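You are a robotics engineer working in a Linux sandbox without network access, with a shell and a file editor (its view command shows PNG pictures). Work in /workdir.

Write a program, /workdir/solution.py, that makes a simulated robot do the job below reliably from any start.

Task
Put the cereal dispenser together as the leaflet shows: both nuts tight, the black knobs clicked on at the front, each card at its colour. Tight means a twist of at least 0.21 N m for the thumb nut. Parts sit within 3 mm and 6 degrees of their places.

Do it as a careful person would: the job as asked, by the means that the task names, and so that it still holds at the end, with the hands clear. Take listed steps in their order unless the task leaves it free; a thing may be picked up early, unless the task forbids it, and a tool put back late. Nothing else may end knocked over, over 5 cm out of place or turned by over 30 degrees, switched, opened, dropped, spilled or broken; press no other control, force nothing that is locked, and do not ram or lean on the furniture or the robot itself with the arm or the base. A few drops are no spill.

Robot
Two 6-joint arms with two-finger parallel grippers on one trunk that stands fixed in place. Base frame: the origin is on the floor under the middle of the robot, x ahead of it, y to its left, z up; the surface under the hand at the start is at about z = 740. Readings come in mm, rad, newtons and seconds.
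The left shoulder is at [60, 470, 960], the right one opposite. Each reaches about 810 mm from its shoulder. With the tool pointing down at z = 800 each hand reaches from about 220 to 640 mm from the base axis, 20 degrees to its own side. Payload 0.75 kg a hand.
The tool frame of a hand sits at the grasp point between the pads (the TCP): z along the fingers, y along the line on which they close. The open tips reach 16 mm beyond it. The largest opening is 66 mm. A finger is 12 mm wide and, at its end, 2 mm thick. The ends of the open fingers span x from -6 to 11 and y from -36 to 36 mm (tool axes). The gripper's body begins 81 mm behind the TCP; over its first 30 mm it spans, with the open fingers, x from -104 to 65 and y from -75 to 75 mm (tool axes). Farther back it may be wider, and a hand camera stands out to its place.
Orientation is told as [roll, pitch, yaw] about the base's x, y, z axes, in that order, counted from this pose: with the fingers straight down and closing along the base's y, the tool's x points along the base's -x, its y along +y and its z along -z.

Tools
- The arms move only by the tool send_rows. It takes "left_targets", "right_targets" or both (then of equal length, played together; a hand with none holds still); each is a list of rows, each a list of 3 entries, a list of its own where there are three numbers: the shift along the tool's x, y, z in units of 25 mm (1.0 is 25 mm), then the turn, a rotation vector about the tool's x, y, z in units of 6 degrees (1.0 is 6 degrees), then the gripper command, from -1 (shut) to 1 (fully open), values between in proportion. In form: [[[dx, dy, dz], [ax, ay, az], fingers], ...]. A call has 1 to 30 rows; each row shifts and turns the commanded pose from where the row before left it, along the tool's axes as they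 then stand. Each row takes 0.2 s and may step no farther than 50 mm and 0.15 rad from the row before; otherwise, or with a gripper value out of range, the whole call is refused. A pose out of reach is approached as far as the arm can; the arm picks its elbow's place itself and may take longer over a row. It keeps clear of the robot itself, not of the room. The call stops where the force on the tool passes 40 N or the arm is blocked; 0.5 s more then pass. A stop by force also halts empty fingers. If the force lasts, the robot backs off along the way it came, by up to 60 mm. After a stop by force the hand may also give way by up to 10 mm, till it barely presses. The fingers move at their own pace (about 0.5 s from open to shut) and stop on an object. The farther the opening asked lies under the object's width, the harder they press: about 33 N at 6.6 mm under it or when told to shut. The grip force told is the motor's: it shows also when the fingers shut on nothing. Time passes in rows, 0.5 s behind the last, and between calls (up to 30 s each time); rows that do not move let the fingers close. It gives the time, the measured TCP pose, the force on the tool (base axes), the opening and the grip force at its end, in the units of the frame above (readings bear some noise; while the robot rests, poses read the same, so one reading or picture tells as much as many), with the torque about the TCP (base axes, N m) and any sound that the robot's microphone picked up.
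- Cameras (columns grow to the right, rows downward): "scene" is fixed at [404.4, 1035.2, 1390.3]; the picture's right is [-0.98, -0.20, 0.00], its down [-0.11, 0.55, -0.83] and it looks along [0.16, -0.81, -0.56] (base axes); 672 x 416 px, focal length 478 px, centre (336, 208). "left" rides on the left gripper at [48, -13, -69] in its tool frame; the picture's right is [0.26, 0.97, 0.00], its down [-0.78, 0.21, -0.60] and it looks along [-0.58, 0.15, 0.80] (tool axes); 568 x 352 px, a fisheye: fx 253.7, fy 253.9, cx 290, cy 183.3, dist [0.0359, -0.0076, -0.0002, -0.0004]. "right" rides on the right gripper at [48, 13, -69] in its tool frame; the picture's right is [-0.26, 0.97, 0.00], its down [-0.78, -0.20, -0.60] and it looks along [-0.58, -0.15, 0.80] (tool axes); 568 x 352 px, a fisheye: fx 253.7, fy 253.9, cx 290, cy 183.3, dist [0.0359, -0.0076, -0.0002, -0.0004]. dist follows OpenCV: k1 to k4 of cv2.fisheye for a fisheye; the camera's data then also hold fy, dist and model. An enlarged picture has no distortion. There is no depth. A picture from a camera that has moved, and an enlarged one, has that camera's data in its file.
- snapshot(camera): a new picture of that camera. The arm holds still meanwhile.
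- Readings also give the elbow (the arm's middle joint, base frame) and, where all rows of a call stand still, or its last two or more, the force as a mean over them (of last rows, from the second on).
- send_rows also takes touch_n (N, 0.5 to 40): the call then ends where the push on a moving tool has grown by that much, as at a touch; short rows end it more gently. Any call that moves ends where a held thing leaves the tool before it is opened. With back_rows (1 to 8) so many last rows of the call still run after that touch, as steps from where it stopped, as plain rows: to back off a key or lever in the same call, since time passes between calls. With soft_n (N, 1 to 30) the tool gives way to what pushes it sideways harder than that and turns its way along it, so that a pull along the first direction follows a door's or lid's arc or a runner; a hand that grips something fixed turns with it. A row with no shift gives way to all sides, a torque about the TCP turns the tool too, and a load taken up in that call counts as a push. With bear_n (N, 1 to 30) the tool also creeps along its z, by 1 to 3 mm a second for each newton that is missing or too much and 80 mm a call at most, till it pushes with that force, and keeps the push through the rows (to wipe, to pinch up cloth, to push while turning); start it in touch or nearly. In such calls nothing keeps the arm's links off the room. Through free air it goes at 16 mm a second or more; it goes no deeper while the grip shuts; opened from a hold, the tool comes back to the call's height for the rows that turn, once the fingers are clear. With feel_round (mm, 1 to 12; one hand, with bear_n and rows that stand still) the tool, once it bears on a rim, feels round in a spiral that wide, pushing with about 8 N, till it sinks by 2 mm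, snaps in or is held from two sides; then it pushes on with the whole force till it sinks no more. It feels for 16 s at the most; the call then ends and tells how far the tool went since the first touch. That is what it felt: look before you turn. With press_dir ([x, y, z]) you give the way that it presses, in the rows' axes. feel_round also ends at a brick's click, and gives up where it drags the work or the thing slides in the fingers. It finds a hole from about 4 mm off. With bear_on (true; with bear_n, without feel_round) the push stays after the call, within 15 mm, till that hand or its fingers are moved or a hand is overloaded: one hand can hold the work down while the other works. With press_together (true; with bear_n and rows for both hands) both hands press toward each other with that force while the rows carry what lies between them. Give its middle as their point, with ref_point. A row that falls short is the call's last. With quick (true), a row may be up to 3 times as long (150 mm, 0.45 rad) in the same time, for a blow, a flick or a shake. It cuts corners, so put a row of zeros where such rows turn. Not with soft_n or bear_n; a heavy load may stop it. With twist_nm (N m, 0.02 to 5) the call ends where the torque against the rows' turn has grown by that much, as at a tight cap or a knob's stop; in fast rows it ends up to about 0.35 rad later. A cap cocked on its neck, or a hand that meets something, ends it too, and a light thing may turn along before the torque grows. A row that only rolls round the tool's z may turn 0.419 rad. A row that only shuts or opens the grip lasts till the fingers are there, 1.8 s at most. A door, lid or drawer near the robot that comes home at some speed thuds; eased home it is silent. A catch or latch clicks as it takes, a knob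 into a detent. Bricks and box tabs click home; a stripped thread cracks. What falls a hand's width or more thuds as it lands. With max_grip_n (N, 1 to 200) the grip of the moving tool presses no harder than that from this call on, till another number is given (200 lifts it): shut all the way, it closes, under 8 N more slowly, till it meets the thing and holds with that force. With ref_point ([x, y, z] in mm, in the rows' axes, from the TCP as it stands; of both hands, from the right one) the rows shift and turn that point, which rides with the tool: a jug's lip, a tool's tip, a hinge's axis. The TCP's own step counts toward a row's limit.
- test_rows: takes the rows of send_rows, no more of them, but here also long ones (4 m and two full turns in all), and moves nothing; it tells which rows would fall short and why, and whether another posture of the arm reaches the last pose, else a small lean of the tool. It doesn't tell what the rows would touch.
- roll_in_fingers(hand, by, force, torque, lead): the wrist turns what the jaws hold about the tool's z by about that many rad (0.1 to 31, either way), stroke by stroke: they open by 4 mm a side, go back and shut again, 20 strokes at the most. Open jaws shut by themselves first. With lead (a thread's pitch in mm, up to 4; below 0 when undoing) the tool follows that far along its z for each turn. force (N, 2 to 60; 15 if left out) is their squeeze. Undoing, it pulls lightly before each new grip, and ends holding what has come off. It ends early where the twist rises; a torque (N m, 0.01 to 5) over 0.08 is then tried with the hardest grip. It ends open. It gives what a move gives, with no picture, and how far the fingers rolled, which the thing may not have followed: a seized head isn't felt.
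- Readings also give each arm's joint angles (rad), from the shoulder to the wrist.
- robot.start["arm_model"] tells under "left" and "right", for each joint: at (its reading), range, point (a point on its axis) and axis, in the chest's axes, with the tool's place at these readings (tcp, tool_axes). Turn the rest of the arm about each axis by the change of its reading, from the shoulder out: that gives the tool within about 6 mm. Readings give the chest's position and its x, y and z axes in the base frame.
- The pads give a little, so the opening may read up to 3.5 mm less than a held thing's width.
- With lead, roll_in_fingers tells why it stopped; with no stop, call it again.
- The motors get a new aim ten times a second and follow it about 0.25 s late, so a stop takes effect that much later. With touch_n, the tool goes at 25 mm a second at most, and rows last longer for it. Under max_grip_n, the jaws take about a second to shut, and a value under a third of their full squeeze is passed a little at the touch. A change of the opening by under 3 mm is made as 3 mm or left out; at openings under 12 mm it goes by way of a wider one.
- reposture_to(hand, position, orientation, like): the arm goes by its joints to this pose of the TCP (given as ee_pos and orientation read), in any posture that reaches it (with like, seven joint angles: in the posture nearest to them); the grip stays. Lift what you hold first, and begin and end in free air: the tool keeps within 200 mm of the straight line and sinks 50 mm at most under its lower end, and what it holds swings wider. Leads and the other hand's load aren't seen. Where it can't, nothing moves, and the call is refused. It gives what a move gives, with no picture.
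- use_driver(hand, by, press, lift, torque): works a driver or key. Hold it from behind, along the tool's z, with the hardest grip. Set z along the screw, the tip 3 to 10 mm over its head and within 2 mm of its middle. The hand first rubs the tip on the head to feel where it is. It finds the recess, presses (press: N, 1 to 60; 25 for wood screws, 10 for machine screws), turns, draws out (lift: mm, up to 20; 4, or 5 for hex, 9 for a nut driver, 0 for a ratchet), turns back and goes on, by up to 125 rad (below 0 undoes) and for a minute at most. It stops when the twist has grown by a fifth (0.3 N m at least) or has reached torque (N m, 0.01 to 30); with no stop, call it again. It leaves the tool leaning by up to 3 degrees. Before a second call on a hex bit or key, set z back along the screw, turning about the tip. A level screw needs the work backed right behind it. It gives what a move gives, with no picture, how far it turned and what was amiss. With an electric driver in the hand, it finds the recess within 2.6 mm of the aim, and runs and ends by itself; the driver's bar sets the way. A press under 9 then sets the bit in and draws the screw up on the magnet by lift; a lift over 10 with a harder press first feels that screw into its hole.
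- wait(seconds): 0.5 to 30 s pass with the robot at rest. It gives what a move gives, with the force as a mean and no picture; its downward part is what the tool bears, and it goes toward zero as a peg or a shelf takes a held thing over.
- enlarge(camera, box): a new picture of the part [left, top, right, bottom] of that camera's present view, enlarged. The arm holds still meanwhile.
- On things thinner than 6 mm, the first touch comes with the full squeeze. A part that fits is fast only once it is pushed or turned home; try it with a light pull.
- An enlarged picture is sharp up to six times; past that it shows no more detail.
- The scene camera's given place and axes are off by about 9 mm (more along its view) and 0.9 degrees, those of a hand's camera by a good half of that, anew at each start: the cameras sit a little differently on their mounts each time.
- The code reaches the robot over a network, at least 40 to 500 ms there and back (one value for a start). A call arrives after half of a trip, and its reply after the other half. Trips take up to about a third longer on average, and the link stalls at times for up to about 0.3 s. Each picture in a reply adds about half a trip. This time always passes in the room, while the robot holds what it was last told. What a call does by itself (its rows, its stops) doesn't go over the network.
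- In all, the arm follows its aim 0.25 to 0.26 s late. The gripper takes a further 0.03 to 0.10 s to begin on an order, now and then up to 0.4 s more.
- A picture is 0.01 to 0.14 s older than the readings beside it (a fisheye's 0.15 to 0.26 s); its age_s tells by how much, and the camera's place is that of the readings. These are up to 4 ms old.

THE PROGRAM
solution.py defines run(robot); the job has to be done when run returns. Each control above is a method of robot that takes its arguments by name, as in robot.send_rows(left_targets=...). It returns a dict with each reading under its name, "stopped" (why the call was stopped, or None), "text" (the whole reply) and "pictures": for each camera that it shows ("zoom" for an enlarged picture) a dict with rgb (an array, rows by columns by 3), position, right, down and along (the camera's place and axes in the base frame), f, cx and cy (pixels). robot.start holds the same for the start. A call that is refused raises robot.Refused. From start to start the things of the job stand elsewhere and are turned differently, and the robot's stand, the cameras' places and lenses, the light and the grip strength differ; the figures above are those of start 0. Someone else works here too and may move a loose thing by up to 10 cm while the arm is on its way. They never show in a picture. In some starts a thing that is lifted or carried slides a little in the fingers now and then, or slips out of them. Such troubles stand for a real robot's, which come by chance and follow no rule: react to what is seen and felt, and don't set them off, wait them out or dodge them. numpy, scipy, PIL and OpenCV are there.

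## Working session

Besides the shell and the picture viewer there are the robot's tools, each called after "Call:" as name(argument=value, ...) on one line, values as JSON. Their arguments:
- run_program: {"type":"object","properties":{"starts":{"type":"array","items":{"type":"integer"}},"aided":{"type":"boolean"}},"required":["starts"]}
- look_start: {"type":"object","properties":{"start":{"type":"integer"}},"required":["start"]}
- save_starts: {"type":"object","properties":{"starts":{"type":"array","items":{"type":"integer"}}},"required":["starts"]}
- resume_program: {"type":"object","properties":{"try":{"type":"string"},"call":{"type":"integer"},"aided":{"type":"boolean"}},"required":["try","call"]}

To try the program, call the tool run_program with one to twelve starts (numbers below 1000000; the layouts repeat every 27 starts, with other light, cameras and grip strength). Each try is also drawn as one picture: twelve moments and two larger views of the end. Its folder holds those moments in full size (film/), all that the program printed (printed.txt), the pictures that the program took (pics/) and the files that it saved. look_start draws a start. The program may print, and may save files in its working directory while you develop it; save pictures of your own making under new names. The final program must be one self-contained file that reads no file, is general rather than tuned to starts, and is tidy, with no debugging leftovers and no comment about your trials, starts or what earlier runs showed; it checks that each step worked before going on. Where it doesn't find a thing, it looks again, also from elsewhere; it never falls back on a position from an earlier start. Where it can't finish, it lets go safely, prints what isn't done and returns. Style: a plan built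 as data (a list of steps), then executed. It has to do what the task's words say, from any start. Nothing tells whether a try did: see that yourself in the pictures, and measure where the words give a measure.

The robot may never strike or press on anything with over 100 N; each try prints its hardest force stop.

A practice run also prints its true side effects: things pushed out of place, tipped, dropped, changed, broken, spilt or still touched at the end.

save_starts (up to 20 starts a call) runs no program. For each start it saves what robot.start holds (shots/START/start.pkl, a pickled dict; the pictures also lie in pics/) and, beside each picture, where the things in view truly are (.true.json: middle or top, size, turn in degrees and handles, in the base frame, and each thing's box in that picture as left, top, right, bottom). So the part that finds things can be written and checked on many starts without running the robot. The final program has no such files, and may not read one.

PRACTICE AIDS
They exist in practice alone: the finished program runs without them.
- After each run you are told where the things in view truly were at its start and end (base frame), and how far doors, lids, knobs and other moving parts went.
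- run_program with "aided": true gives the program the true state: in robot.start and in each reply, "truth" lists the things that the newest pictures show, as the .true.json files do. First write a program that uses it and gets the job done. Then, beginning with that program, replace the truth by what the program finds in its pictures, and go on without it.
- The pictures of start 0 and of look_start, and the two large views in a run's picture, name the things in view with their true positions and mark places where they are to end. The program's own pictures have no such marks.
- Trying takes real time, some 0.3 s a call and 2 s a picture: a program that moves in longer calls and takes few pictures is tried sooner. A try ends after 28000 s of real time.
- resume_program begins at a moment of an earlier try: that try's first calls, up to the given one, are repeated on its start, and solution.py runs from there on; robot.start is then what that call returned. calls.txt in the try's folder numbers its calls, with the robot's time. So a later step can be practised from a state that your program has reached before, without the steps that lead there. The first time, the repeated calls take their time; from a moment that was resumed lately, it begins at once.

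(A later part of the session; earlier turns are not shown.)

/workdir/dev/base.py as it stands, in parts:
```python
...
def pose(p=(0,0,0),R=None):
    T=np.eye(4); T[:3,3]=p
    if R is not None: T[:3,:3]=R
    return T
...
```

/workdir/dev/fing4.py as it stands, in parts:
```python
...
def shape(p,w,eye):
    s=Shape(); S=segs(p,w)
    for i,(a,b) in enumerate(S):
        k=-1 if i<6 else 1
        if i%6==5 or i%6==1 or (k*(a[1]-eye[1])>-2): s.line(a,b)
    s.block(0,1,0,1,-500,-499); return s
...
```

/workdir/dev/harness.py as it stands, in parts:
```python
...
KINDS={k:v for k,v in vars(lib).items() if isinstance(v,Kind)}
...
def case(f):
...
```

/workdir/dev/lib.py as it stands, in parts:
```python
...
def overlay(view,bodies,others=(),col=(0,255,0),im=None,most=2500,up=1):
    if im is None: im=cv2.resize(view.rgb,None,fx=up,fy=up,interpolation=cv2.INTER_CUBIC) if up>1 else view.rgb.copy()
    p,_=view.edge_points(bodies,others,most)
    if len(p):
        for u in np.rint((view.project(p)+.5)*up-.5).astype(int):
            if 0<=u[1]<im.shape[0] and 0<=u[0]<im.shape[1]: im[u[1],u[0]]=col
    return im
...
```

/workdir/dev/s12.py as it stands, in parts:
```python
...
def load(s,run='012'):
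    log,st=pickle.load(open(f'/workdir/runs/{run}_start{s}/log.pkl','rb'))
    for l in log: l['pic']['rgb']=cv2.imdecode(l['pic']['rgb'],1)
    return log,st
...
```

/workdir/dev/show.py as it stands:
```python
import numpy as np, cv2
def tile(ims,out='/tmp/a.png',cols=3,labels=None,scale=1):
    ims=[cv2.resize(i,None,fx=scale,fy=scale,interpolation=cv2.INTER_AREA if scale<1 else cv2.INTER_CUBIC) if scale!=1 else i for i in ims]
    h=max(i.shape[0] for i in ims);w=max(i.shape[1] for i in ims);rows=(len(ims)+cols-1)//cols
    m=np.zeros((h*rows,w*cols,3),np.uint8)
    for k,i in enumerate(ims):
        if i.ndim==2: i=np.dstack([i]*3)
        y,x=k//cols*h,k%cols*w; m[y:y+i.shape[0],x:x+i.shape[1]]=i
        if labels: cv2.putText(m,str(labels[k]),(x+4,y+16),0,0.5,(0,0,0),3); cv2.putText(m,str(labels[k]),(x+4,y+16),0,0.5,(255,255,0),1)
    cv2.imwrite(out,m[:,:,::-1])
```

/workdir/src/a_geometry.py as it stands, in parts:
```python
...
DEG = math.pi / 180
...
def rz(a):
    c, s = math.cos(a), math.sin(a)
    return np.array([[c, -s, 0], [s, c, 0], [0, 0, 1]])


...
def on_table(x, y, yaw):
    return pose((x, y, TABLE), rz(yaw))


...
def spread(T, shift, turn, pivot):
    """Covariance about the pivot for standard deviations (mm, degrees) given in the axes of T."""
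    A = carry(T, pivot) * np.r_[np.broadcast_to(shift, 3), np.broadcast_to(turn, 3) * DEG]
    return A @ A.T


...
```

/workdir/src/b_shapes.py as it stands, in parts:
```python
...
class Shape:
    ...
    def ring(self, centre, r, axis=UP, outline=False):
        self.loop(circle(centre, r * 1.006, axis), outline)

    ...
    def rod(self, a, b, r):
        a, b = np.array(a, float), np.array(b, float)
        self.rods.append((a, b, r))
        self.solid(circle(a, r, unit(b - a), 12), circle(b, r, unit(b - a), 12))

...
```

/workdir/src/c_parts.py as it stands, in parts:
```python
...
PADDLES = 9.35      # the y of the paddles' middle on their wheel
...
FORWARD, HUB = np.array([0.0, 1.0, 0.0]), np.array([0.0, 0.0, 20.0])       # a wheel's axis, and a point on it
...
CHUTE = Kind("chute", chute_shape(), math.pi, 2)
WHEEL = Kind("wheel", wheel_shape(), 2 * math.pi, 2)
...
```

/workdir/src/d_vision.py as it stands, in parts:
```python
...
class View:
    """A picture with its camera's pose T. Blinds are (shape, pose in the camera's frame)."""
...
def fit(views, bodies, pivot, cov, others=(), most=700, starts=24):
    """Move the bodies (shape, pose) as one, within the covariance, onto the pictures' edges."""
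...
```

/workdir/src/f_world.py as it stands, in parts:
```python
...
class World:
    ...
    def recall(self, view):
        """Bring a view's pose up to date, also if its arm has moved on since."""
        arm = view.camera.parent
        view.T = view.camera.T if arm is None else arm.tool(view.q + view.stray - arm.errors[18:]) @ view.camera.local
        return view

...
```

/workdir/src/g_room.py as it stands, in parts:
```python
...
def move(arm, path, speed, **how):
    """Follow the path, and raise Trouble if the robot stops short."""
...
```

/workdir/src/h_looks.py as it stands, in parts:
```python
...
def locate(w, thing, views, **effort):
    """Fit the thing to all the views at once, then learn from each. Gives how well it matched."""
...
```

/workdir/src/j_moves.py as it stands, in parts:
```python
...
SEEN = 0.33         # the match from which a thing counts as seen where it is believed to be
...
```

View /tmp/w.png

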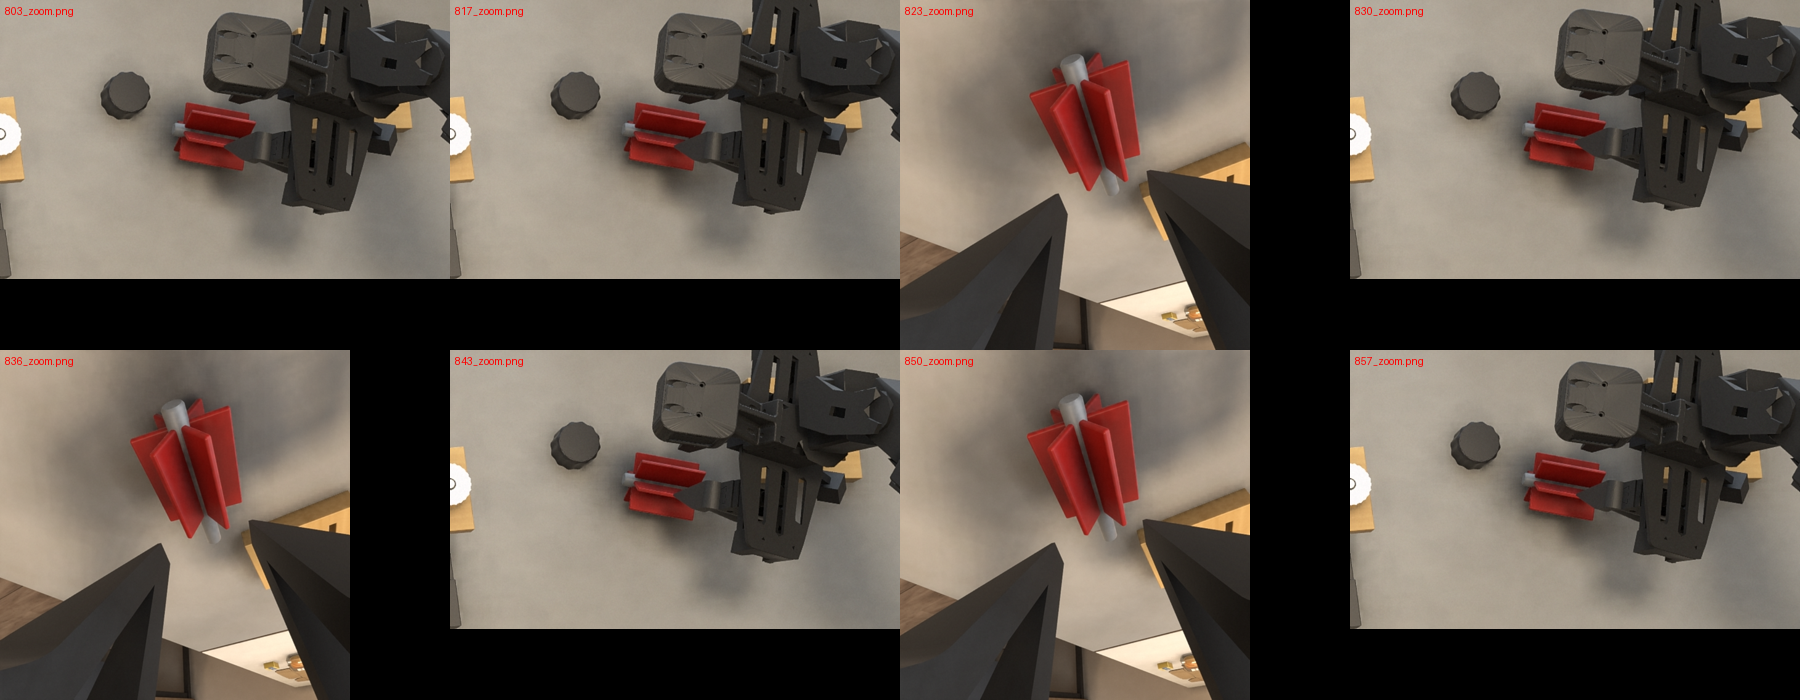

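```bash
cd /workdir && cat dev/harness.py; ls runs/049_start90 | head -20; ls runs/049_start90 | wc -l; ls runs | wc -l; df -h . | tail -1; nproc
```

```text
from lib import *
import lib,io,traceback
class Counter:
    def __init__(s,robot,n0=0): s._r=robot; s.start=robot.start; s.Refused=robot.Refused; s.n=n0; s.t=0; s.truth=None
    def __getattr__(s,k):
        f=getattr(s._r,k)
        def g(**kw):
            r=f(**kw); s.n+=1; s.t=r.get('time',s.t)
            if r.get('truth'): s.truth=r['truth']
            if 'out of reach' in r['text']: note('SHORT',[l for l in r['text'].split('\n') if 'out of reach' in l])
            if r.get('stopped') or k=='roll_in_fingers' or 'ound' in r['text'].split('\n')[0]: note('CALL',k,r.get('stopped'),'|',' '.join(l for l in r['text'].split('\n') if not l.startswith(('left_','right_','chest','time')))[:300])
            if r.get('heard'): note('SOUND',k,repr(r['heard']))
            return r
        return g
KINDS={k:v for k,v in vars(lib).items() if isinstance(v,Kind)}
KINDS.update({f'TOPPLED{i}':k for i,k in enumerate(TOPPLED)})
class P(pickle.Pickler):
    def persistent_id(s,o):
        if isinstance(o,Counter): return 'robot'
        if isinstance(o,Kind): return next((k for k,v in KINDS.items() if v is o),None)
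def save(w,name):
    P(open(name,'wb')).dump((w,w.robot.start))
def restore(name,robot):
    class U(pickle.Unpickler):
        def persistent_load(s,i): return robot if i=='robot' else KINDS[i]
    w,start=U(open(name,'rb')).load(); robot.start=start
    return w
def begin(robot,resume=None,n0=0):
    c=Counter(robot,n0); lib.DEV['robot']=c; lib.DEV['log']=open('log.txt','w',buffering=1)
    if resume: return restore(resume,c)
    c.start={k:v for k,v in robot.start.items()}
    return World(c)
import re
def brief(w): return ' '.join(f'{t.kind.name[:3]}{np.r_[t.T[:3,3]-[0,0,740],yaw_of(t.T)/DEG].round().astype(int).tolist()}'.replace(' ','') for t in w.things)
def drive(robot,upto=None,frm=None,after=None):
    """frm=(run, index of the last step done)"""
    start=re.search(r'start(\d+)',os.getcwd()).group(1); first=0
    if frm:
        f=glob.glob(f'/workdir/runs/{frm[0]:03d}_start{start}*/state_{frm[1]}_*.pkl')[0]; first=frm[1]+1
        w=begin(robot,f,int(f.rsplit('_',1)[1][:-4]))
    else: w=begin(robot)
    try:
        for k,step in list(enumerate(lib.PLAN))[first:upto]:
            note('STEP',k,step.name)
            if not perform(w,step): note('FAILED',k,step.name); break
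            save(w,f'state_{k}_{w.robot.n}.pkl')
            if k<2: note(brief(w))
        else:
            if after: after(w)
    except Exception: note('ERROR',traceback.format_exc())
    note('END',brief(w))
    if w.robot.truth: final(w)
    return w
def _case(w,things,views):
    for v in views:
        a=v.camera.parent
        if a and v.fisheye:
            d=apart(v.told,a.reading@w.mounts[a.side])
            if d[0]>.4: note('CREEP',a.side,round(d[0],2),round(d[1]*57,2),v.picture.get('age_s'))
    if not os.path.exists('/workdir/dev/KEEP'): return
    V=[(dict(v.picture,rgb=cv2.imencode('.jpg',v.rgb,[cv2.IMWRITE_JPEG_QUALITY,98,cv2.IMWRITE_JPEG_SAMPLING_FACTOR,cv2.IMWRITE_JPEG_SAMPLING_FACTOR_444])[1],extra=(v.q,v.stray,v.blinds)),v.camera.parent) for v in views]
    P(open(f'case_{w.robot.n:04d}.pkl','wb')).dump((w,things,V))
lib.DEV['case']=_case
def case(f):
    class U(pickle.Unpickler):
        def persistent_load(s,i): return None if i=='robot' else KINDS[i]
    w,things,V=U(open(f,'rb')).load()
    views=[w.view(dict(p,rgb=cv2.imdecode(p['rgb'],1)),a) for p,a in V]
    for v,(p,a) in zip(views,V):
        if 'extra' in p: v.q,v.stray,v.blinds=p['extra']
        elif a:
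            ms=[m for m in moves(f.split('/')[-2]) if m['side']==a.side and m['n']<=int(f[-8:-4])][-4:]
            v.q=min(ms,key=lambda m:norm((a.links(m['q'])[0]@w.mounts[a.side])[:3,3]-v.told[:3,3]))['q']
        w.recall(v)
    return w,things,views
_send=Arm.send
def _logged(s,rows,**o):
    q0=s.q; aim=s.aim; r=_send(s,rows,**o)
    pickle.dump(dict(n=s.robot.n,side=s.side,rows=len(rows),q0=q0,q=s.q,aim=aim,goal=s.goal,way=s.way.copy(),edges=s.edges.copy(),force=s.force,torque=s.reply[s.side+'_torque'],held=s.held and s.held.kind.name,by=[f.name for f in traceback.extract_stack()[-6:-1]],stopped=r,o=o),open('moves.pkl','ab'))
    return r
Arm.send=_logged
def moves(d):
    f=open(f'/workdir/runs/{d}/moves.pkl','rb'); out=[]
    while True:
        try: out.append(pickle.load(f))
        except EOFError: return out
F=np.array([1,1,1,57,57,57])
def retry(w,fn):
    out=[]
    assert perform(w,Step('x',lambda w:out.append(fn())))
    return out[0]
def state(robot,run,k):
    start=re.search(r'start(\d+)',os.getcwd()).group(1)
    f=glob.glob(f'/workdir/runs/{run:03d}_start{start}*/state_{k}_*.pkl')[0]
    return begin(robot,f,int(f.rsplit('_',1)[1][:-4]))
def truth(w,*names): note('truth',*[(t['name'],t['centre'],t['yaw'],t['tilt'],t['foot_top_z']) for t in w.robot.truth or [] if any(n in t['name'] for n in names)])

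def final(w):
    T=[]
    for cam in ('left','right','scene'):
        w.robot.snapshot(camera=cam); T+=[t for t in w.robot.truth if not any(t['name']==u['name'] and t['centre']==u['centre'] for u in T)]
    for box in ([250,150,450,300],):
        w.robot.enlarge(camera='scene',box=box); T+=[t for t in w.robot.truth if not any(t['name']==u['name'] and t['centre']==u['centre'] for u in T)]
    st=next(t for t in T if 'stand' in t['name']); R=rz(st['yaw']*DEG)
    note('FINAL',*[f"{t['name'].split()[-1]}{((np.array(t['centre'])-[*st['centre'][:2],740])@R).round().astype(int).tolist()}{int((t['yaw']-st['yaw']+45)%90-45)}/{t['tilt']}".replace(' ','') for t in sorted(T,key=lambda t:t['name']) if t is not st])
calls.txt
case_0048.pkl
case_0055.pkl
case_0057.pkl
case_0063.pkl
case_0067.pkl
case_0074.pkl
case_0077.pkl
case_0083.pkl
case_0088.pkl
case_0094.pkl
case_0096.pkl
case_0102.pkl
case_0107.pkl
case_0123.pkl
case_0127.pkl
case_0141.pkl
case_0145.pkl
case_0164.pkl
case_0169.pkl
323
165
/dev/vda        252G   19G   63G  23% /
2
```

```bash
cd /workdir && cat src/f_world.py
```

```text
# ------------------------------------------------------------------------------------------------
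# What the program believes: one Kalman filter over the arms' errors, the cameras and the things.
# ------------------------------------------------------------------------------------------------

ON_TABLE = np.array([1.0, 1.0, 0.0]), np.array([0.0, 0.0, 1.0])     # how a resting thing can shift and turn


class Thing(Frame):
    seat = grip = None      # where it has been put, and how it is or was held
    missing = done = False
    failed = ()             # the holds on it, as (arm, grip), with which something went wrong
    match = 0.0             # how well it was last seen in the fingers
    turned = 0.0            # how far a nut has been screwed on

    def __init__(self, kind):
        super().__init__()
        self.kind = kind

    @property
    def body(self):
        return self.kind.shape, self.T

    @property
    def middle(self):
        return apply(self.T, self.kind.shape.middle)

    @property
    def footprint(self):
        return self.kind.footprint(self.T)


def doubts(shift, turn):
    return np.r_[np.broadcast_to(shift, 3), np.broadcast_to(turn, 3) * DEG]


class World:
    surveys = 0         # how many have been begun
    trying = None       # the hold that a hand is about to take, as (thing, arm, grip)

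    def __init__(self, robot):
        self.robot = robot
        self.arms = self.left, self.right = Arm(robot, "left"), Arm(robot, "right")
        self.scene = Frame()
        self.mounts = {arm.side: inv(arm.reading) @ View(robot.start["pictures"][arm.side]).told for arm in self.arms}
        self.reset()

    def reset(self):
        """Know nothing but what the robot tells."""
        self.frames, self.P = [], np.zeros((0, 0))
        self.things, self.table = [], None
        self.gauged = dict.fromkeys(self.mounts, False)
        self.put(self.scene, None, View(self.robot.start["pictures"]["scene"]).told, (9, 9, 16), 0.9)
        for arm in self.arms:
            arm.nudge(-arm.errors)
            self.admit(arm, ARM_DOUBT)
            self.put(arm.camera, arm, arm.T @ self.mounts[arm.side], (4.5, 4.5, 9), 0.45)

    def block(self, frame):
        first = sum(f.size for f in self.frames[:self.frames.index(frame)])
        return slice(first, first + frame.size)

    def admit(self, frame, sigmas):
        """Give the frame these standard deviations, unrelated to all else."""
        if frame not in self.frames:
            self.frames.append(frame)
            self.P = np.pad(self.P, (0, frame.size))
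        at = self.block(frame)
        self.P[at], self.P[:, at] = 0, 0
        self.P[at, at] = np.diag(np.square(sigmas))

    def put(self, frame, parent, T, shift, turn):
        """Believe the frame to be at T and to ride with the parent, within mm and degrees in its own axes."""
        frame.parent, frame.local = parent, T if parent is None else inv(parent.T) @ T
        self.admit(frame, doubts(shift, turn))

    def rest(self, thing, T, shift, turn):
        """Believe the thing to stand on the table at T."""
        self.put(thing, None, on_table(T[0, 3], T[1, 3], yaw_of(T)), shift * ON_TABLE[0] + [0, 0, 0.2],
                 turn * ON_TABLE[1] + [0.05, 0.05, 0])
        thing.seat = None
        if thing not in self.things:
            self.things.append(thing)
        return thing

    def loosen(self, frame, shift, turn, about=None):
        """Allow that the frame has moved by about so many mm and degrees, in its own axes or in these."""
        at = self.block(frame)
        self.P[at, at] += spread(np.eye(4) if about is None else inv(frame.T) @ about, shift, turn, np.zeros(3))

    def stray(self, arm):
        """The more an arm has moved since the last picture, the less is known of how it strays."""
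        moved = np.abs(arm.q - arm.looked_from).max()
        if moved > 0.002:
            kept = 0.85 * math.exp(-moved / 0.5)
            at = slice(self.block(arm).stop - 6, self.block(arm).stop)
            self.P[at] *= kept
            self.P[:, at] *= kept
            self.P[at, at] += np.diag((1 - kept ** 2) * STRAY ** 2)
            arm.nudge(np.r_[np.zeros(18), (kept - 1) * arm.errors[18:]])
            arm.looked_from = arm.q

    def slopes(self, frame, pivot):
        H = np.zeros((6, len(self.P)))
        while frame is not None:
            if frame in self.frames:
                H[:, self.block(frame)] = frame.slopes(pivot)
            frame = frame.parent
        return H

    def doubt(self, frame, other, pivot):
        """The covariance of the frame's pose as seen from the other, and its slopes."""
        H = self.slopes(frame, pivot) - self.slopes(other, pivot)
        return H @ self.P @ H.T, H

    def learn(self, H, found, floor):
        """Take in a fit, trusting it no more than to the floor's standard deviations."""
        S = H @ self.P @ H.T + np.diag(floor ** 2)
        gain = self.P @ H.T @ np.linalg.inv(np.eye(6) + found.info @ S)
        change = gain @ found.twist
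        self.P -= gain @ found.info @ H @ self.P
        self.P = (self.P + self.P.T) / 2
        for frame in self.frames:
            frame.nudge(change[self.block(frame)])

    def of(self, kind):
        return [thing for thing in self.things if thing.kind is kind]

    def riding(self, thing):
        """The things that sit on this one, directly or not."""
        return [t for child in self.things if child.parent is thing for t in (child, *self.riding(child))]

    def other(self, arm):
        return self.left if arm is self.right else self.right

    def nearer(self, point):
        return min(self.arms, key=lambda arm: norm(arm.shoulder - point))

    def bodies(self, but=()):
        return [thing.body for thing in self.things if thing not in but]

    def view(self, picture, arm=None):
        """A view of the picture that was just taken by this arm's camera, or by the scene camera."""
        for each in self.arms:
            self.stray(each)
        view = View(picture, arm.camera if arm else self.scene)
        if arm:
            view.q, view.stray = arm.q, arm.errors[18:]
        for each in self.arms:
            bodies = each.bodies(each.q, each.width)
            view.blinds += [(shape, inv(view.T) @ T) for shape, T in (bodies[:1] if each is arm else bodies)]
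        return view

    def recall(self, view):
        """Bring a view's pose up to date, also if its arm has moved on since."""
        arm = view.camera.parent
        view.T = view.camera.T if arm is None else arm.tool(view.q + view.stray - arm.errors[18:]) @ view.camera.local
        return view

    @contextlib.contextmanager
    def back_at(self, view):
        """Within this, the view's arm counts as being where it took the picture."""
        arm = view.camera.parent or self.left
        now, arm.q = arm.q, arm.q if view.q is None else view.q
        self.stray(arm)
        view.stray = arm.errors[18:]
        yield self.recall(view)
        view.stray, arm.q = arm.errors[18:], now

    def sight(self, view, things, least=0.3, floor=0.15, **effort):
        """Fit the things, which move as one, to the view, and learn from it if their edges match."""
        with self.back_at(view):
            pivot = np.mean([thing.middle for thing in things], 0)
            cov, H = self.doubt(things[0], view.camera, pivot)
            floors = floor * np.r_[[1.0] * 3, [1 / things[0].kind.shape.radius] * 3]
            found = fit([view], [thing.body for thing in things], pivot, 1.5 * cov + np.diag(4 * floors ** 2),
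                        self.bodies(things), **effort)
            if found.match >= least and found.count >= 20:
                self.learn(H, found, floors)
        return found

    def anchor(self, view, thing, T):
        """Take in that the view, as it is posed now, shows the thing at about T, far from where it was expected."""
        seen, before = inv(view.T) @ T, self.P
        for _ in range(4):
            with self.back_at(view):
                self.P, pivot = before.copy(), thing.middle
                info = np.diag(doubts(1.5, 0.8) ** -2)
                twist = twist_of(view.T @ seen @ inv(thing.T), pivot)
                self.learn(self.doubt(thing, view.camera, pivot)[1], Fit(None, info, info @ twist, 1, 0), np.zeros(6))
```

```bash
cd /workdir && cat > dev/wr0.py <<'E'
from harness import *
import sys
out=[]
for d in sorted(glob.glob('/workdir/runs/04[5-9]_start*')):
    if not os.path.exists(d+'/log.txt'): continue
    for l in open(d+'/log.txt'):
        if 'way round' in l or 'other way' in l: out.append((d.split('/')[-1],l.strip()))
print(len(out))
for o in out[:6]: print(o)
import collections
print([o for o in out if 'other way' in o[1]])
E
cd dev && python3 wr0.py; cat lib.py | head -60; grep -l "other way round" ../runs/04*/printed.txt; ls -d ../runs/04[3-9]* | sed 's/.*runs.//' | cut -c1-3 | uniq -c; for r in 043 044 045 046 047 048 049; do echo $r $(ls ../runs/${r}_*/case_*.pkl 2>/dev/null | wc -l); done
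```

```text
312
('046_start80', '[500 827s 760w] . way round wheel [0.54 0.03]')
('049_start84', '[42 100s 95w] . way round chute [0.33 0.05]')
('049_start84', '[42 100s 96w] . way round chute [0.17 0.24]')
('049_start84', '[42 100s 96w] . way round chute [0.23 0.05]')
('049_start84', '[42 100s 96w] . way round chute [0.34 0.11]')
('049_start84', '[42 100s 96w] . way round wheel [0. 0.]')
[]
import os,glob,sys,pickle,time,json
os.environ['OPENBLAS_NUM_THREADS']='1'
for _f in sorted(glob.glob('/workdir/src/[a-z]_*.py')):
    exec(compile(open(_f).read(),_f,'exec'))
from show import tile
np.set_printoptions(precision=2,suppress=True,linewidth=160)
def overlay(view,bodies,others=(),col=(0,255,0),im=None,most=2500,up=1):
    if im is None: im=cv2.resize(view.rgb,None,fx=up,fy=up,interpolation=cv2.INTER_CUBIC) if up>1 else view.rgb.copy()
    p,_=view.edge_points(bodies,others,most)
    if len(p):
        for u in np.rint((view.project(p)+.5)*up-.5).astype(int):
            if 0<=u[1]<im.shape[0] and 0<=u[0]<im.shape[1]: im[u[1],u[0]]=col
    return im
DEV={'robot':None,'log':None,'t0':time.time(),'pic':0}
def note(*a,level=1):
    r=DEV['robot']; line=(f'[{r.n} {r.t:.0f}s {time.time()-DEV["t0"]:.0f}w] ' if r else '')+('. ' if level>1 else '')+' '.join(map(str,a))
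    if DEV['log']: DEV['log'].write(line+'\n')
    elif level<=DEV.get('level',1): print(line)
def view_name(w,v): return (v.camera.parent.side if v.camera.parent else 'scene')+('' if v.fisheye else 'Z')
def dump_views(w,views,name=None):
    if not DEV['log']: return
    ims=[]
    for v in views:
        if v is None: continue
        w.recall(v); im=(255*(v.rgb/255.)**.75).astype(np.uint8)
        for t in w.things: overlay(v,[t.body],w.bodies([t]),(255,0,255) if t.parent in w.arms else (0,255,0),im,most=500)
        ims.append(im if im.shape[1]<700 else cv2.resize(im,(672,416),interpolation=cv2.INTER_AREA))
    if ims: tile(ims,f'v{DEV["robot"].n:04d}_{name or "survey"}.jpg',4 if len(ims)>6 else 3)
def keep_case(w,things,views):
    if DEV.get('case'): DEV['case'](w,things,views)
../runs/044_start71/printed.txt
../runs/044_start77/printed.txt
      1 043
     12 044
      1 045
      1 046
      1 047
      1 048
     12 049
043 53
044 1802
045 4
046 43
047 94
048 67
049 1786
```

```bash
cd /workdir/dev && cat > wr1.py <<'E'
from harness import *
out=[]
for f in sorted(glob.glob('/workdir/runs/04[49]_start*/case_*.pkl')):
    try: w,things,views=case(f)
    except Exception as e: print('skip',f,repr(e)[:80]); continue
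    for t in things:
        if t.kind in (WHEEL,CHUTE) and t.parent is None and t is things[0]:
            m=locate(w,t,views)
            if m>SEEN:
                V=[w.recall(v) for v in views]
                for v in V: v.camera=None; v.levels={}
                out.append((f,t.kind.name,t.T,V,[(next(k for k,v in KINDS.items() if v is o.kind),o.T) for o in w.things if o is not t]))
print(len(out))
pickle.dump(out,open('/tmp/wr.pkl','wb'))
E
time python3 wr1.py 2>&1 | tail -5; ls -la /tmp/wr.pkl
```

```text
179
-rw-r--r-- 1 agent agent 254899528 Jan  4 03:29 /tmp/wr.pkl
real	0m36.875s
user	0m32.806s
sys	0m2.064s
```

```bash
cd /workdir && sed -n 1,138p src/b_shapes.py
```

```text
# ------------------------------------------------------------------------------------------------
# Shapes: the edges that a camera sees, and convex solids for hiding and for clearance.
# ------------------------------------------------------------------------------------------------


def rect(hx, hy, z, x=0.0, y=0.0):
    return np.array([[x + hx, y + hy, z], [x - hx, y + hy, z], [x - hx, y - hy, z], [x + hx, y - hy, z]], float)


def circle(centre, r, axis=UP, n=24):
    u = unit(np.cross(axis, [0.0, 1.0, 0.0] if abs(axis[1]) < 0.9 else [1.0, 0.0, 0.0]))
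    v = np.cross(axis, u)
    a = np.arange(n)[:, None] * 2 * math.pi / n
    return np.asarray(centre, float) + r * (np.cos(a) * u + np.sin(a) * v)


class Shape:
    def __init__(self, clear=False):
        self.clear = clear
        self.edges, self.rods, self.hulls = [], [], []
        self.outline = []       # the level edges that it is searched by
        self.marks = []         # the edges that tell which way round it stands

    def line(self, a, b):
        self.edges.append((a, b))

    def loop(self, points, outline=False):
        sides = list(zip(points, np.roll(points, -1, 0)))
        self.edges += sides
        if outline:
            self.outline += sides

    def ring(self, centre, r, axis=UP, outline=False):
        self.loop(circle(centre, r * 1.006, axis), outline)

    def solid(self, *point_sets):
        self.hulls.append(np.vstack(point_sets))

    def block(self, x0, x1, y0, y1, z0, z1):
        self.solid(list(itertools.product((x0, x1), (y0, y1), (z0, z1))))

    def sides(self, low, high):
        self.edges += list(zip(low, high))

    def rod(self, a, b, r):
        a, b = np.array(a, float), np.array(b, float)
        self.rods.append((a, b, r))
        self.solid(circle(a, r, unit(b - a), 12), circle(b, r, unit(b - a), 12))

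    def frame(self, hx, hy, holes, z0, z1, y=0.0):
        """A plate with a row of holes (x, half length, y, half width) through it."""
        ends = [-hx] + [e for h in holes for e in (h[0] - h[1], h[0] + h[1])] + [hx]
        for x0, x1 in zip(ends[::2], ends[1::2]):
            self.block(x0, x1, y - hy, y + hy, z0, z1)
        self.block(-hx, hx, y - hy, holes[0][2] - holes[0][3], z0, z1)
        self.block(-hx, hx, holes[0][2] + holes[0][3], y + hy, z0, z1)

    def segments(self, eye):
        """All edges as (n, 2, 3), with the outlines of the rods as seen from the eye."""
        found = list(self.edges)
        for a, b, r in self.rods:
            axis = unit(b - a)
            out = eye - a - axis * ((eye - a) @ axis)
            c = min(0.999, r / (norm(out) + 1e-9))
            for s in (-1, 1):
                offset = r * (c * unit(out) + s * math.sqrt(1 - c * c) * np.cross(axis, unit(out)))
                found.append((a + offset, b + offset))
        return np.array(found, float).reshape(-1, 2, 3)

    def moved(self, T):
        """The same shape posed at T, to be searched by the edges that show from above."""
        s, eye = Shape(self.clear), np.array([1.0, 1.0, 5000.0])
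        s.edges, s.hulls = list(apply(T, self.edges)), [apply(T, hull) for hull in self.hulls]
        s.rods = [(*apply(T, (a, b)), r) for a, b, r in self.rods]
        ends = s.segments(eye)
        ways = ends[:, 1] - ends[:, 0]
        level = np.abs(ways[:, 2]) < 0.6 * norm(ways, axis=1)
        s.outline = list(ends[level & (s.clear | ~s.hides(eye, ends.mean(1), -1.0))])
        return s

    def planes(self):
        """(solids, faces, 4): a point is inside a solid where all of n . x + d are negative."""
        faces = [np.unique(ConvexHull(h).equations.round(4), axis=0) for h in self.hulls]
        most = max(len(f) for f in faces)
        return np.array([np.vstack([f] + [f[:1]] * (most - len(f))) for f in faces], np.float32)

    def bounds(self):
        corners = np.vstack(self.hulls or self.edges)
        return corners.min(0), corners.max(0)

    def middle(self):
        return sum(self.bounds) / 2

    def radius(self):
        return norm(self.bounds[1] - self.middle)

    def hides(self, eye, points, margin):
        """Which points lie behind or in a solid that is grown by the margin."""
        planes = self.planes
        rays = points - eye
        length = norm(rays, axis=1)
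        along = np.clip(rays @ (self.middle - eye) / length ** 2, 0, 1)
        near = norm(eye + rays * along[:, None] - self.middle, axis=1) < self.radius + abs(margin)
        hidden = np.zeros(len(points), bool)
        if near.any():
            start = (planes[..., :3] @ eye + planes[..., 3] - margin).astype(np.float32)[..., None]
            rate = planes[..., :3] @ rays[near].T.astype(np.float32) + np.float32(1e-9)
            cross = -start / rate
            enter = np.where(rate < 0, cross, 0).max(1)
            leave = np.where(rate > 0, cross, 1).min(1)
            hidden[near] = ((enter < leave) & (enter < 1) & (leave > 0)).any(0)
        return hidden

    def distance(self, points):
        """A lower bound of each point's distance from the solids, negative inside."""
        planes = self.planes
        return (planes[..., :3] @ points.T.astype(np.float32) + planes[..., 3:]).max(1).min(0)

    @functools.lru_cache(None)
    def skin(self, spacing):
        """Points spread over the faces of the solids."""
        points = []
        for hull in self.hulls:
            for corners in hull[ConvexHull(hull).simplices]:
                n = math.ceil(norm(corners - np.roll(corners, 1, 0), axis=1).max() / spacing)
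                points.append([(i, j, n - i - j) for i in range(n + 1) for j in range(n + 1 - i)] @ corners / n)
        points = np.vstack(points)
        return np.vstack(self.hulls + [points[np.unique((points / spacing).round(), axis=0, return_index=True)[1]]])

    def marks_alone(self):
        alone = Shape()
        alone.edges, alone.hulls = self.marks, self.hulls
        return alone
```

```bash
cd /workdir/dev && cat > wr2.py <<'E'
from harness import *
D=pickle.load(open('/tmp/wr.pkl','rb'))
def wheel_marks(parts):
    s=Shape()
    if 'a' in parts: s.rod((0,-40.5,20),(0,-24,20),5)
    if 'b' in parts: s.ring((0,-40.5,20),4.6,FORWARD)
    if 'c' in parts: s.ring((0,40.5,20),4.6,FORWARD)
    s.hulls=WHEEL.shape.hulls
    return s
M={'old':WHEEL.shape.marks_alone,'a':wheel_marks('a'),'b':wheel_marks('b'),'c':wheel_marks('c')}
R=[]
for f,name,T,V,others in D:
    kind=WHEEL if name=='wheel' else CHUTE
    others=[(KINDS[k].shape,P) for k,P in others]
    flip=pose((0, 2 * PADDLES, 0), rz(math.pi)) if kind is WHEEL else pose(R=rz(math.pi / 2))
    for i,v in enumerate(V):
        row={}
        for h,P in enumerate((T,T@flip)):
            for k,m in (M if kind is WHEEL else {'old':CHUTE.shape.marks_alone}).items():
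                g=fit([v],[(m,P)],P[:3,3],spread(P,0.4,0.3,P[:3,3]),others,most=120,starts=2)
                row[k,h]=(g.match,g.count)
        R.append((f,name,i,v.fisheye,row))
pickle.dump(R,open('/tmp/wr2.pkl','wb'))
for f,name,i,fe,row in [r for r in R if r[1]=='wheel'][:40]:
    print(f[-22:-4],i,int(fe),' | '.join(f'{k} '+' '.join(f'{row[k,h][0]:.2f}/{row[k,h][1]:<2d}' for h in (0,1)) for k in M))
E
time python3 wr2.py
```

```text
_start71/case_0088 0 0 old 0.48/60 0.06/31 | a 0.57/52 0.07/25 | b 0.27/25 0.03/11 | c 0.33/11 0.06/23
_start71/case_0088 1 0 old 0.51/28 0.00/0  | a 0.49/24 0.00/0  | b 0.41/15 0.00/0  | c 0.00/0  0.00/0 
_start71/case_0102 0 0 old 0.61/59 0.07/30 | a 0.70/50 0.05/25 | b 0.45/25 0.01/11 | c 0.61/11 0.00/23
_start71/case_0884 0 0 old 0.01/36 0.56/55 | a 0.03/30 0.58/46 | b 0.05/11 0.43/13 | c 0.00/13 0.58/11
_start71/case_0884 1 0 old 0.00/0  0.62/30 | a 0.00/0  0.54/25 | b 0.00/0  0.32/14 | c 0.00/14 0.00/0 
_start71/case_0889 0 0 old 0.49/68 0.05/26 | a 0.66/58 0.04/21 | b 0.42/27 0.14/10 | c 0.61/10 0.03/25
_start71/case_0930 0 0 old 0.63/72 0.03/25 | a 0.75/62 0.02/19 | b 0.54/32 0.00/11 | c 0.41/9  0.04/29
_start72/case_0184 0 0 old 0.49/61 0.10/30 | a 0.39/52 0.09/24 | b 0.55/16 0.04/10 | c 0.35/11 0.06/23
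_start72/case_0198 0 0 old 0.64/58 0.16/29 | a 0.75/50 0.13/24 | b 0.52/17 0.10/10 | c 0.38/11 0.01/22
_start72/case_0791 0 0 old 0.44/68 0.08/28 | a 0.63/59 0.08/23 | b 0.17/28 0.02/11 | c 0.39/11 0.02/26
_start72/case_0791 1 0 old 0.65/28 0.00/0  | a 0.60/24 0.00/0  | b 0.70/14 0.00/0  | c 0.00/0  0.00/14
_start72/case_0828 0 0 old 0.59/53 0.02/25 | a 0.62/50 0.02/19 | b 0.00/0  0.03/9  | c 0.45/10 0.04/28
_start73/case_0132 0 0 old 0.49/56 0.05/30 | a 0.57/48 0.05/24 | b 0.34/24 0.07/11 | c 0.25/11 0.03/23
_start73/case_0132 1 0 old 0.51/22 0.00/0  | a 0.52/20 0.00/0  | b 0.40/15 0.00/0  | c 0.00/0  0.00/0 
_start73/case_0147 0 0 old 0.58/56 0.03/30 | a 0.69/47 0.02/24 | b 0.50/24 0.06/11 | c 0.31/10 0.00/23
_start73/case_0945 0 0 old 0.57/73 0.01/25 | a 0.67/63 0.00/18 | b 0.49/31 0.00/10 | c 0.12/10 0.03/28
_start73/case_0981 0 0 old 0.55/70 0.03/24 | a 0.63/60 0.00/17 | b 0.49/31 0.06/10 | c 0.39/9  0.01/28
_start74/case_0069 0 0 old 0.45/61 0.07/29 | a 0.38/52 0.08/24 | b 0.24/15 0.00/10 | c 0.18/10 0.02/23
_start74/case_0069 1 0 old 0.61/19 0.00/0  | a 0.56/16 0.00/0  | b 0.33/13 0.00/0  | c 0.00/0  0.00/13
_start74/case_0082 0 0 old 0.48/59 0.00/29 | a 0.28/50 0.00/23 | b 0.57/17 0.00/10 | c 0.17/10 0.00/23
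_start74/case_0082 1 0 old 0.59/38 0.00/0  | a 0.63/32 0.00/0  | b 0.45/20 0.00/0  | c 0.00/0  0.00/20
_start74/case_0130 0 0 old 0.55/61 0.05/30 | a 0.56/53 0.05/24 | b 0.60/19 0.04/10 | c 0.61/11 0.03/23
_start74/case_0147 0 0 old 0.46/60 0.04/29 | a 0.50/51 0.04/23 | b 0.52/16 0.03/10 | c 0.32/10 0.06/22
_start74/case_0147 1 0 old 0.49/41 0.03/30 | a 0.52/35 0.01/24 | b 0.62/20 0.04/11 | c 0.00/0  0.00/19
_start74/case_0766 0 0 old 0.37/67 0.02/26 | a 0.38/57 0.00/21 | b 0.34/27 0.03/10 | c 0.32/9  0.04/25
_start74/case_0766 1 0 old 0.69/38 0.00/0  | a 0.81/32 0.00/0  | b 0.41/20 0.00/0  | c 0.00/0  0.00/20
_start74/case_0801 0 0 old 0.45/69 0.03/27 | a 0.47/59 0.03/22 | b 0.60/28 0.06/10 | c 0.24/11 0.04/25
_start75/case_0143 0 0 old 0.53/63 0.05/30 | a 0.53/54 0.06/24 | b 0.63/15 0.05/10 | c 0.58/11 0.03/23
_start75/case_0157 0 0 old 0.59/60 0.06/29 | a 0.62/52 0.07/23 | b 0.45/15 0.08/11 | c 0.36/11 0.02/22
_start75/case_0833 0 0 old 0.58/62 0.02/28 | a 0.68/53 0.02/22 | b 0.59/27 0.00/11 | c 0.78/10 0.02/26
_start75/case_0833 1 0 old 0.00/0  0.10/31 | a 0.00/0  0.07/27 | b 0.40/15 0.01/9  | c 0.87/8  0.00/0 
_start75/case_0872 0 0 old 0.53/71 0.07/27 | a 0.72/61 0.05/22 | b 0.18/25 0.09/10 | c 0.21/11 0.05/25
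_start76/case_0122 0 0 old 0.51/61 0.09/30 | a 0.68/52 0.07/24 | b 0.22/17 0.01/10 | c 0.75/11 0.03/23
_start76/case_0136 0 0 old 0.57/62 0.03/30 | a 0.51/53 0.04/24 | b 0.33/14 0.09/10 | c 0.28/11 0.04/23
_start76/case_0863 0 0 old 0.51/67 0.06/27 | a 0.54/57 0.09/22 | b 0.40/28 0.01/10 | c 0.18/11 0.08/26
_start76/case_0903 0 0 old 0.64/58 0.09/28 | a 0.66/50 0.09/22 | b 0.50/27 0.04/11 | c 0.67/11 0.02/26
_start76/case_0903 1 0 old 0.37/27 0.00/0  | a 0.55/24 0.00/0  | b 0.23/13 0.00/0  | c 0.00/0  0.00/13
_start77/case_0127 0 0 old 0.53/60 0.12/32 | a 0.63/52 0.15/26 | b 0.41/19 0.05/10 | c 0.67/11 0.04/23
_start77/case_0127 1 0 old 0.61/23 0.00/0  | a 0.59/19 0.00/0  | b 0.49/14 0.00/0  | c 0.00/0  0.07/14
_start77/case_0141 0 0 old 0.69/61 0.01/31 | a 0.50/52 0.01/25 | b 0.57/26 0.00/11 | c 0.84/11 0.00/24
real	0m13.824s
user	0m13.117s
sys	0m0.649s
```

```bash
cd /workdir/dev && ls ../runs/052_start116/pics | sort -n | tail -24 | tr '\n' ' '; cat ../runs/052_start116/pics/850_zoom.json; cat > wr3.py <<'E'
from harness import *
def load(f):
    p=json.load(open(f[:-4]+'.json')); p['rgb']=cv2.imread(f)[...,::-1].copy(); return p
ims=[]
for n in sys.argv[1:]:
    p=load(f'/workdir/runs/052_start116/pics/{n}.png'); v=View(p)
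    best=None
    for yaw in (-15,165):
        for dx in (-15,0,15):
          for dy in (-15,0,15):
            T=on_table(459+dx,-320+dy,yaw*DEG)
            g=fit([v],[(WHEEL.shape,T)],T[:3,3],spread(T,(9,9,6),(3,3,4),T[:3,3]),starts=40,most=400)
            if best is None or g.match>best[0]: best=g.match,g.move@T,yaw
    T=best[1]; print(n,round(best[0],2),best[2],T[:3,3])
    for P in (T,T@pose((0, 2 * PADDLES, 0), rz(math.pi))):
        g=fit([v],[(WHEEL.shape.marks_alone,P)],P[:3,3],spread(P,0.4,0.3,P[:3,3]),most=120,starts=2); print('  ',round(g.match,2),g.count)
    ims.append(overlay(v,[(WHEEL.shape,T)]))
tile(ims,'/tmp/o.jpg',3)
E
python3 wr3.py 850_zoom 857_zoom 856_right
```

```text
835_right.json 835_right.png 836_zoom.json 836_zoom.png 841_right.json 841_right.png 842_right.json 842_right.png 843_zoom.json 843_zoom.png 849_right.json 849_right.png 850_zoom.json 850_zoom.png 855_right.json 855_right.png 856_right.json 856_right.png 857_zoom.json 857_zoom.png 862_right.json 862_right.png 863_right.json 863_right.png {"position": [485.2, -245.8, 875.5], "right": [0.9006, -0.4296, 0.0672], "down": [-0.3036, -0.5107, 0.8045], "along": [-0.3112, -0.7448, -0.5903], "f": 348.8, "cx": 321.5, "cy": 365.9, "age_s": 0.199}850_zoom 0.73 -15 [ 461.59 -307.49  746.15]
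   0.67 25
   0.05 46
857_zoom 0.56 -15 [ 463.59 -318.39  738.15]
   0.03 26
   0.02 26
856_right 0.68 -15 [ 457.54 -330.01  749.68]
   0.0 0
   0.19 17
```

```bash
cd /workdir/dev && cat > wr4.py <<'E'
import pickle,numpy as np,collections
R=pickle.load(open('/tmp/wr2.pkl','rb'))
np.set_printoptions(precision=2,suppress=True,linewidth=200)
for name,keys in (('wheel',['old']),('wheel',['old','c']),('chute',['old'])):
  for base in (0.2,0.25,0.3):
    E=collections.defaultdict(float); per=[]
    for f,n,i,fe,row in R:
        if n==name:
            e=sum((row[k,0][0]-base)*row[k,0][1]-(row[k,1][0]-base)*row[k,1][1] for k in keys)
            E[f]+=e
            if sum(row[k,h][1] for k in keys for h in (0,1)): per.append(e)
    print(name,keys,base,len(E),np.sort(list(E.values()))[:9].round(1),'per view',np.sort(per)[:10].round(1))
for name in ('wheel','chute'):
    for h in (0,1):
        print(name,h,np.percentile([r[4]['old',h][0] for r in R if r[1]==name and r[4]['old',h][1]>10],[0,5,25,50,75,95,100]))
E
python3 wr4.py; grep -h "way round" ../runs/049_start8[4-6]/log.txt | awk '{print $1,$7,$8,$9,$10,$11}' | tr '\n' ';'
```

```text
wheel ['old'] 0.2 106 [-45.5 -39.1   7.6  15.8  16.8  17.9  18.6  19.3  19.6] per view [-34.4 -26.6 -12.5 -11.2   1.1   1.5   2.4   3.    3.8   4.1]
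wheel ['old'] 0.25 106 [-44.6 -36.7   9.8  14.3  15.2  16.4  17.1  17.4  18.2] per view [-33.5 -25.6 -11.1 -11.    1.9   2.4   3.3   3.7   4.1   4.5]
wheel ['old'] 0.3 106 [-43.7 -34.2  11.9  12.9  13.6  14.9  15.5  15.6  16.7] per view [-32.7 -24.7 -11.1  -9.5   1.9   2.3   3.1   3.7   4.5   4.7]
wheel ['old', 'c'] 0.2 106 [-59.1 -48.7  14.1  20.4  24.2  24.8  25.3  25.5  25.5] per view [-43.9 -33.4 -15.3 -15.1   2.4   2.7   5.2   6.1   6.6   6.7]
wheel ['old', 'c'] 0.25 106 [-58.7 -47.   15.7  19.6  23.3  23.8  24.4  24.6  24.7] per view [-43.3 -32.5 -15.3 -14.5   3.1   3.3   4.1   5.8   6.5   6.7]
wheel ['old', 'c'] 0.3 106 [-58.3 -45.4  17.3  18.7  22.4  22.9  23.4  23.5  23.6] per view [-42.7 -31.7 -15.5 -13.7   3.1   3.9   3.9   4.7   5.8   5.9]
chute ['old'] 0.2 73 [44.5 46.  46.8 50.9 51.9 52.1 54.4 54.7 54.9] per view [ 4.5  6.5  9.2  9.3 10.3 10.8 12.2 13.3 16.4 17.2]
chute ['old'] 0.25 73 [43.7 46.2 46.5 50.1 51.  51.  53.6 54.  54.2] per view [ 5.8  7.4  8.5  9.  11.  11.1 12.9 13.2 16.1 17.8]
chute ['old'] 0.3 73 [42.8 45.6 47.  49.3 49.8 50.1 52.7 53.2 53.5] per view [ 7.2  7.8  8.4  8.8 11.3 11.8 13.1 13.5 15.1 19.1]
wheel 0 [0.01 0.39 0.48 0.54 0.59 0.69 0.79]
wheel 1 [0.   0.01 0.03 0.05 0.08 0.16 0.69]
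chute 0 [0.49 0.59 0.65 0.7  0.73 0.78 0.84]
chute 1 [0.   0.03 0.05 0.13 0.18 0.26 0.81]
[42 chute [0.33 0.05]  ;[42 chute [0.17 0.24]  ;[42 chute [0.23 0.05]  ;[42 chute [0.34 0.11]  ;[42 wheel [0. 0.]  ;[42 wheel [0.89 0. ] ;[42 wheel [0. 0.]  ;[42 wheel [0. 0.92]  ;[42 chute [0.35 0.35]  ;[42 chute [0.41 0.07]  ;[42 chute [0.01 0.01]  ;[42 chute [0.1 0.19]  ;[42 wheel [0. 0.]  ;[42 wheel [0.59 0. ] ;[42 wheel [0. 0.7]  ;[42 wheel [0. 0.]  ;[42 chute [0.42 0.07]  ;[42 chute [0.02 0.02]  ;[42 chute [0.22 0.31]  ;[42 chute [0.06 0.04]  ;[42 wheel [0.58 0. ] ;[42 wheel [0. 0.63]  ;[42 wheel [0. 0.]  ;[42 wheel [0. 0.]  ;[170 wheel [0.41 0.04]  ;[690 chute [0.72 0.16]  ;[729 chute [0.62 0.13]  ;[767 wheel [0.51 0.02]  ;[812 wheel [0.42 0.04]  ;[47 chute [0.11 0.21]  ;[47 chute [0.32 0.05]  ;[47 chute [0.1 0.06]  ;[47 chute [0.21 0.04]  ;[47 wheel [0. 0.]  ;[47 wheel [0. 0.]  ;[47 wheel [0. 0.]  ;[47 wheel [0. 0.]  ;[47 chute [0.42 0.07]  ;[47 chute [0.5 0.06]  ;[47 chute [0.03 0.08]  ;[47 chute [0.07 0.08]  ;[47 wheel [0.48 0.01]  ;[47 wheel [0.01 0.48]  ;[47 chute [0.5 0.06]  ;[47 chute [0.03 0.07]  ;[47 chute [0.04 0.09]  ;[47 chute [0.04 0.19]  ;[159 wheel [0.57 0.05]  ;[202 chute [0.6 0.09]  ;[202 chute [0.11 0.03]  ;[202 chute [0.04 0.05]  ;[208 chute [0.71 0.19]  ;[795 chute [0.73 0.15]  ;[835 chute [0.59 0.02]  ;[875 wheel [0.62 0.03]  ;[893 wheel [0.56 0.02]  ;[941 wheel [0.55 0.05]  ;[43 chute [0.3 0.06]  ;[43 chute [0.6 0.04]  ;[43 chute [0.15 0.14]  ;[43 chute [0.72 0.45]  ;[43 wheel [0. 0.]  ;[43 wheel [0. 0.]  ;[43 wheel [0. 0.]  ;[43 wheel [0. 0.]  ;[43 chute [0.47 0.12]  ;[43 chute [0.02 0.32]  ;[43 chute [0.09 0.08]  ;[43 chute [0.02 0.13]  ;[43 wheel [0. 0.01]  ;[43 wheel [0.01 0. ] ;[43 wheel [0. 0.]  ;[91 chute [0.64 0.08]  ;[152 wheel [0.52 0.09]  ;[758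 chute [0.66 0.13]  ;[793 chute [0.75 0.17]  ;[834 wheel [0.65 0.01]  ;[875 wheel [0.53 0.07]  ;
```

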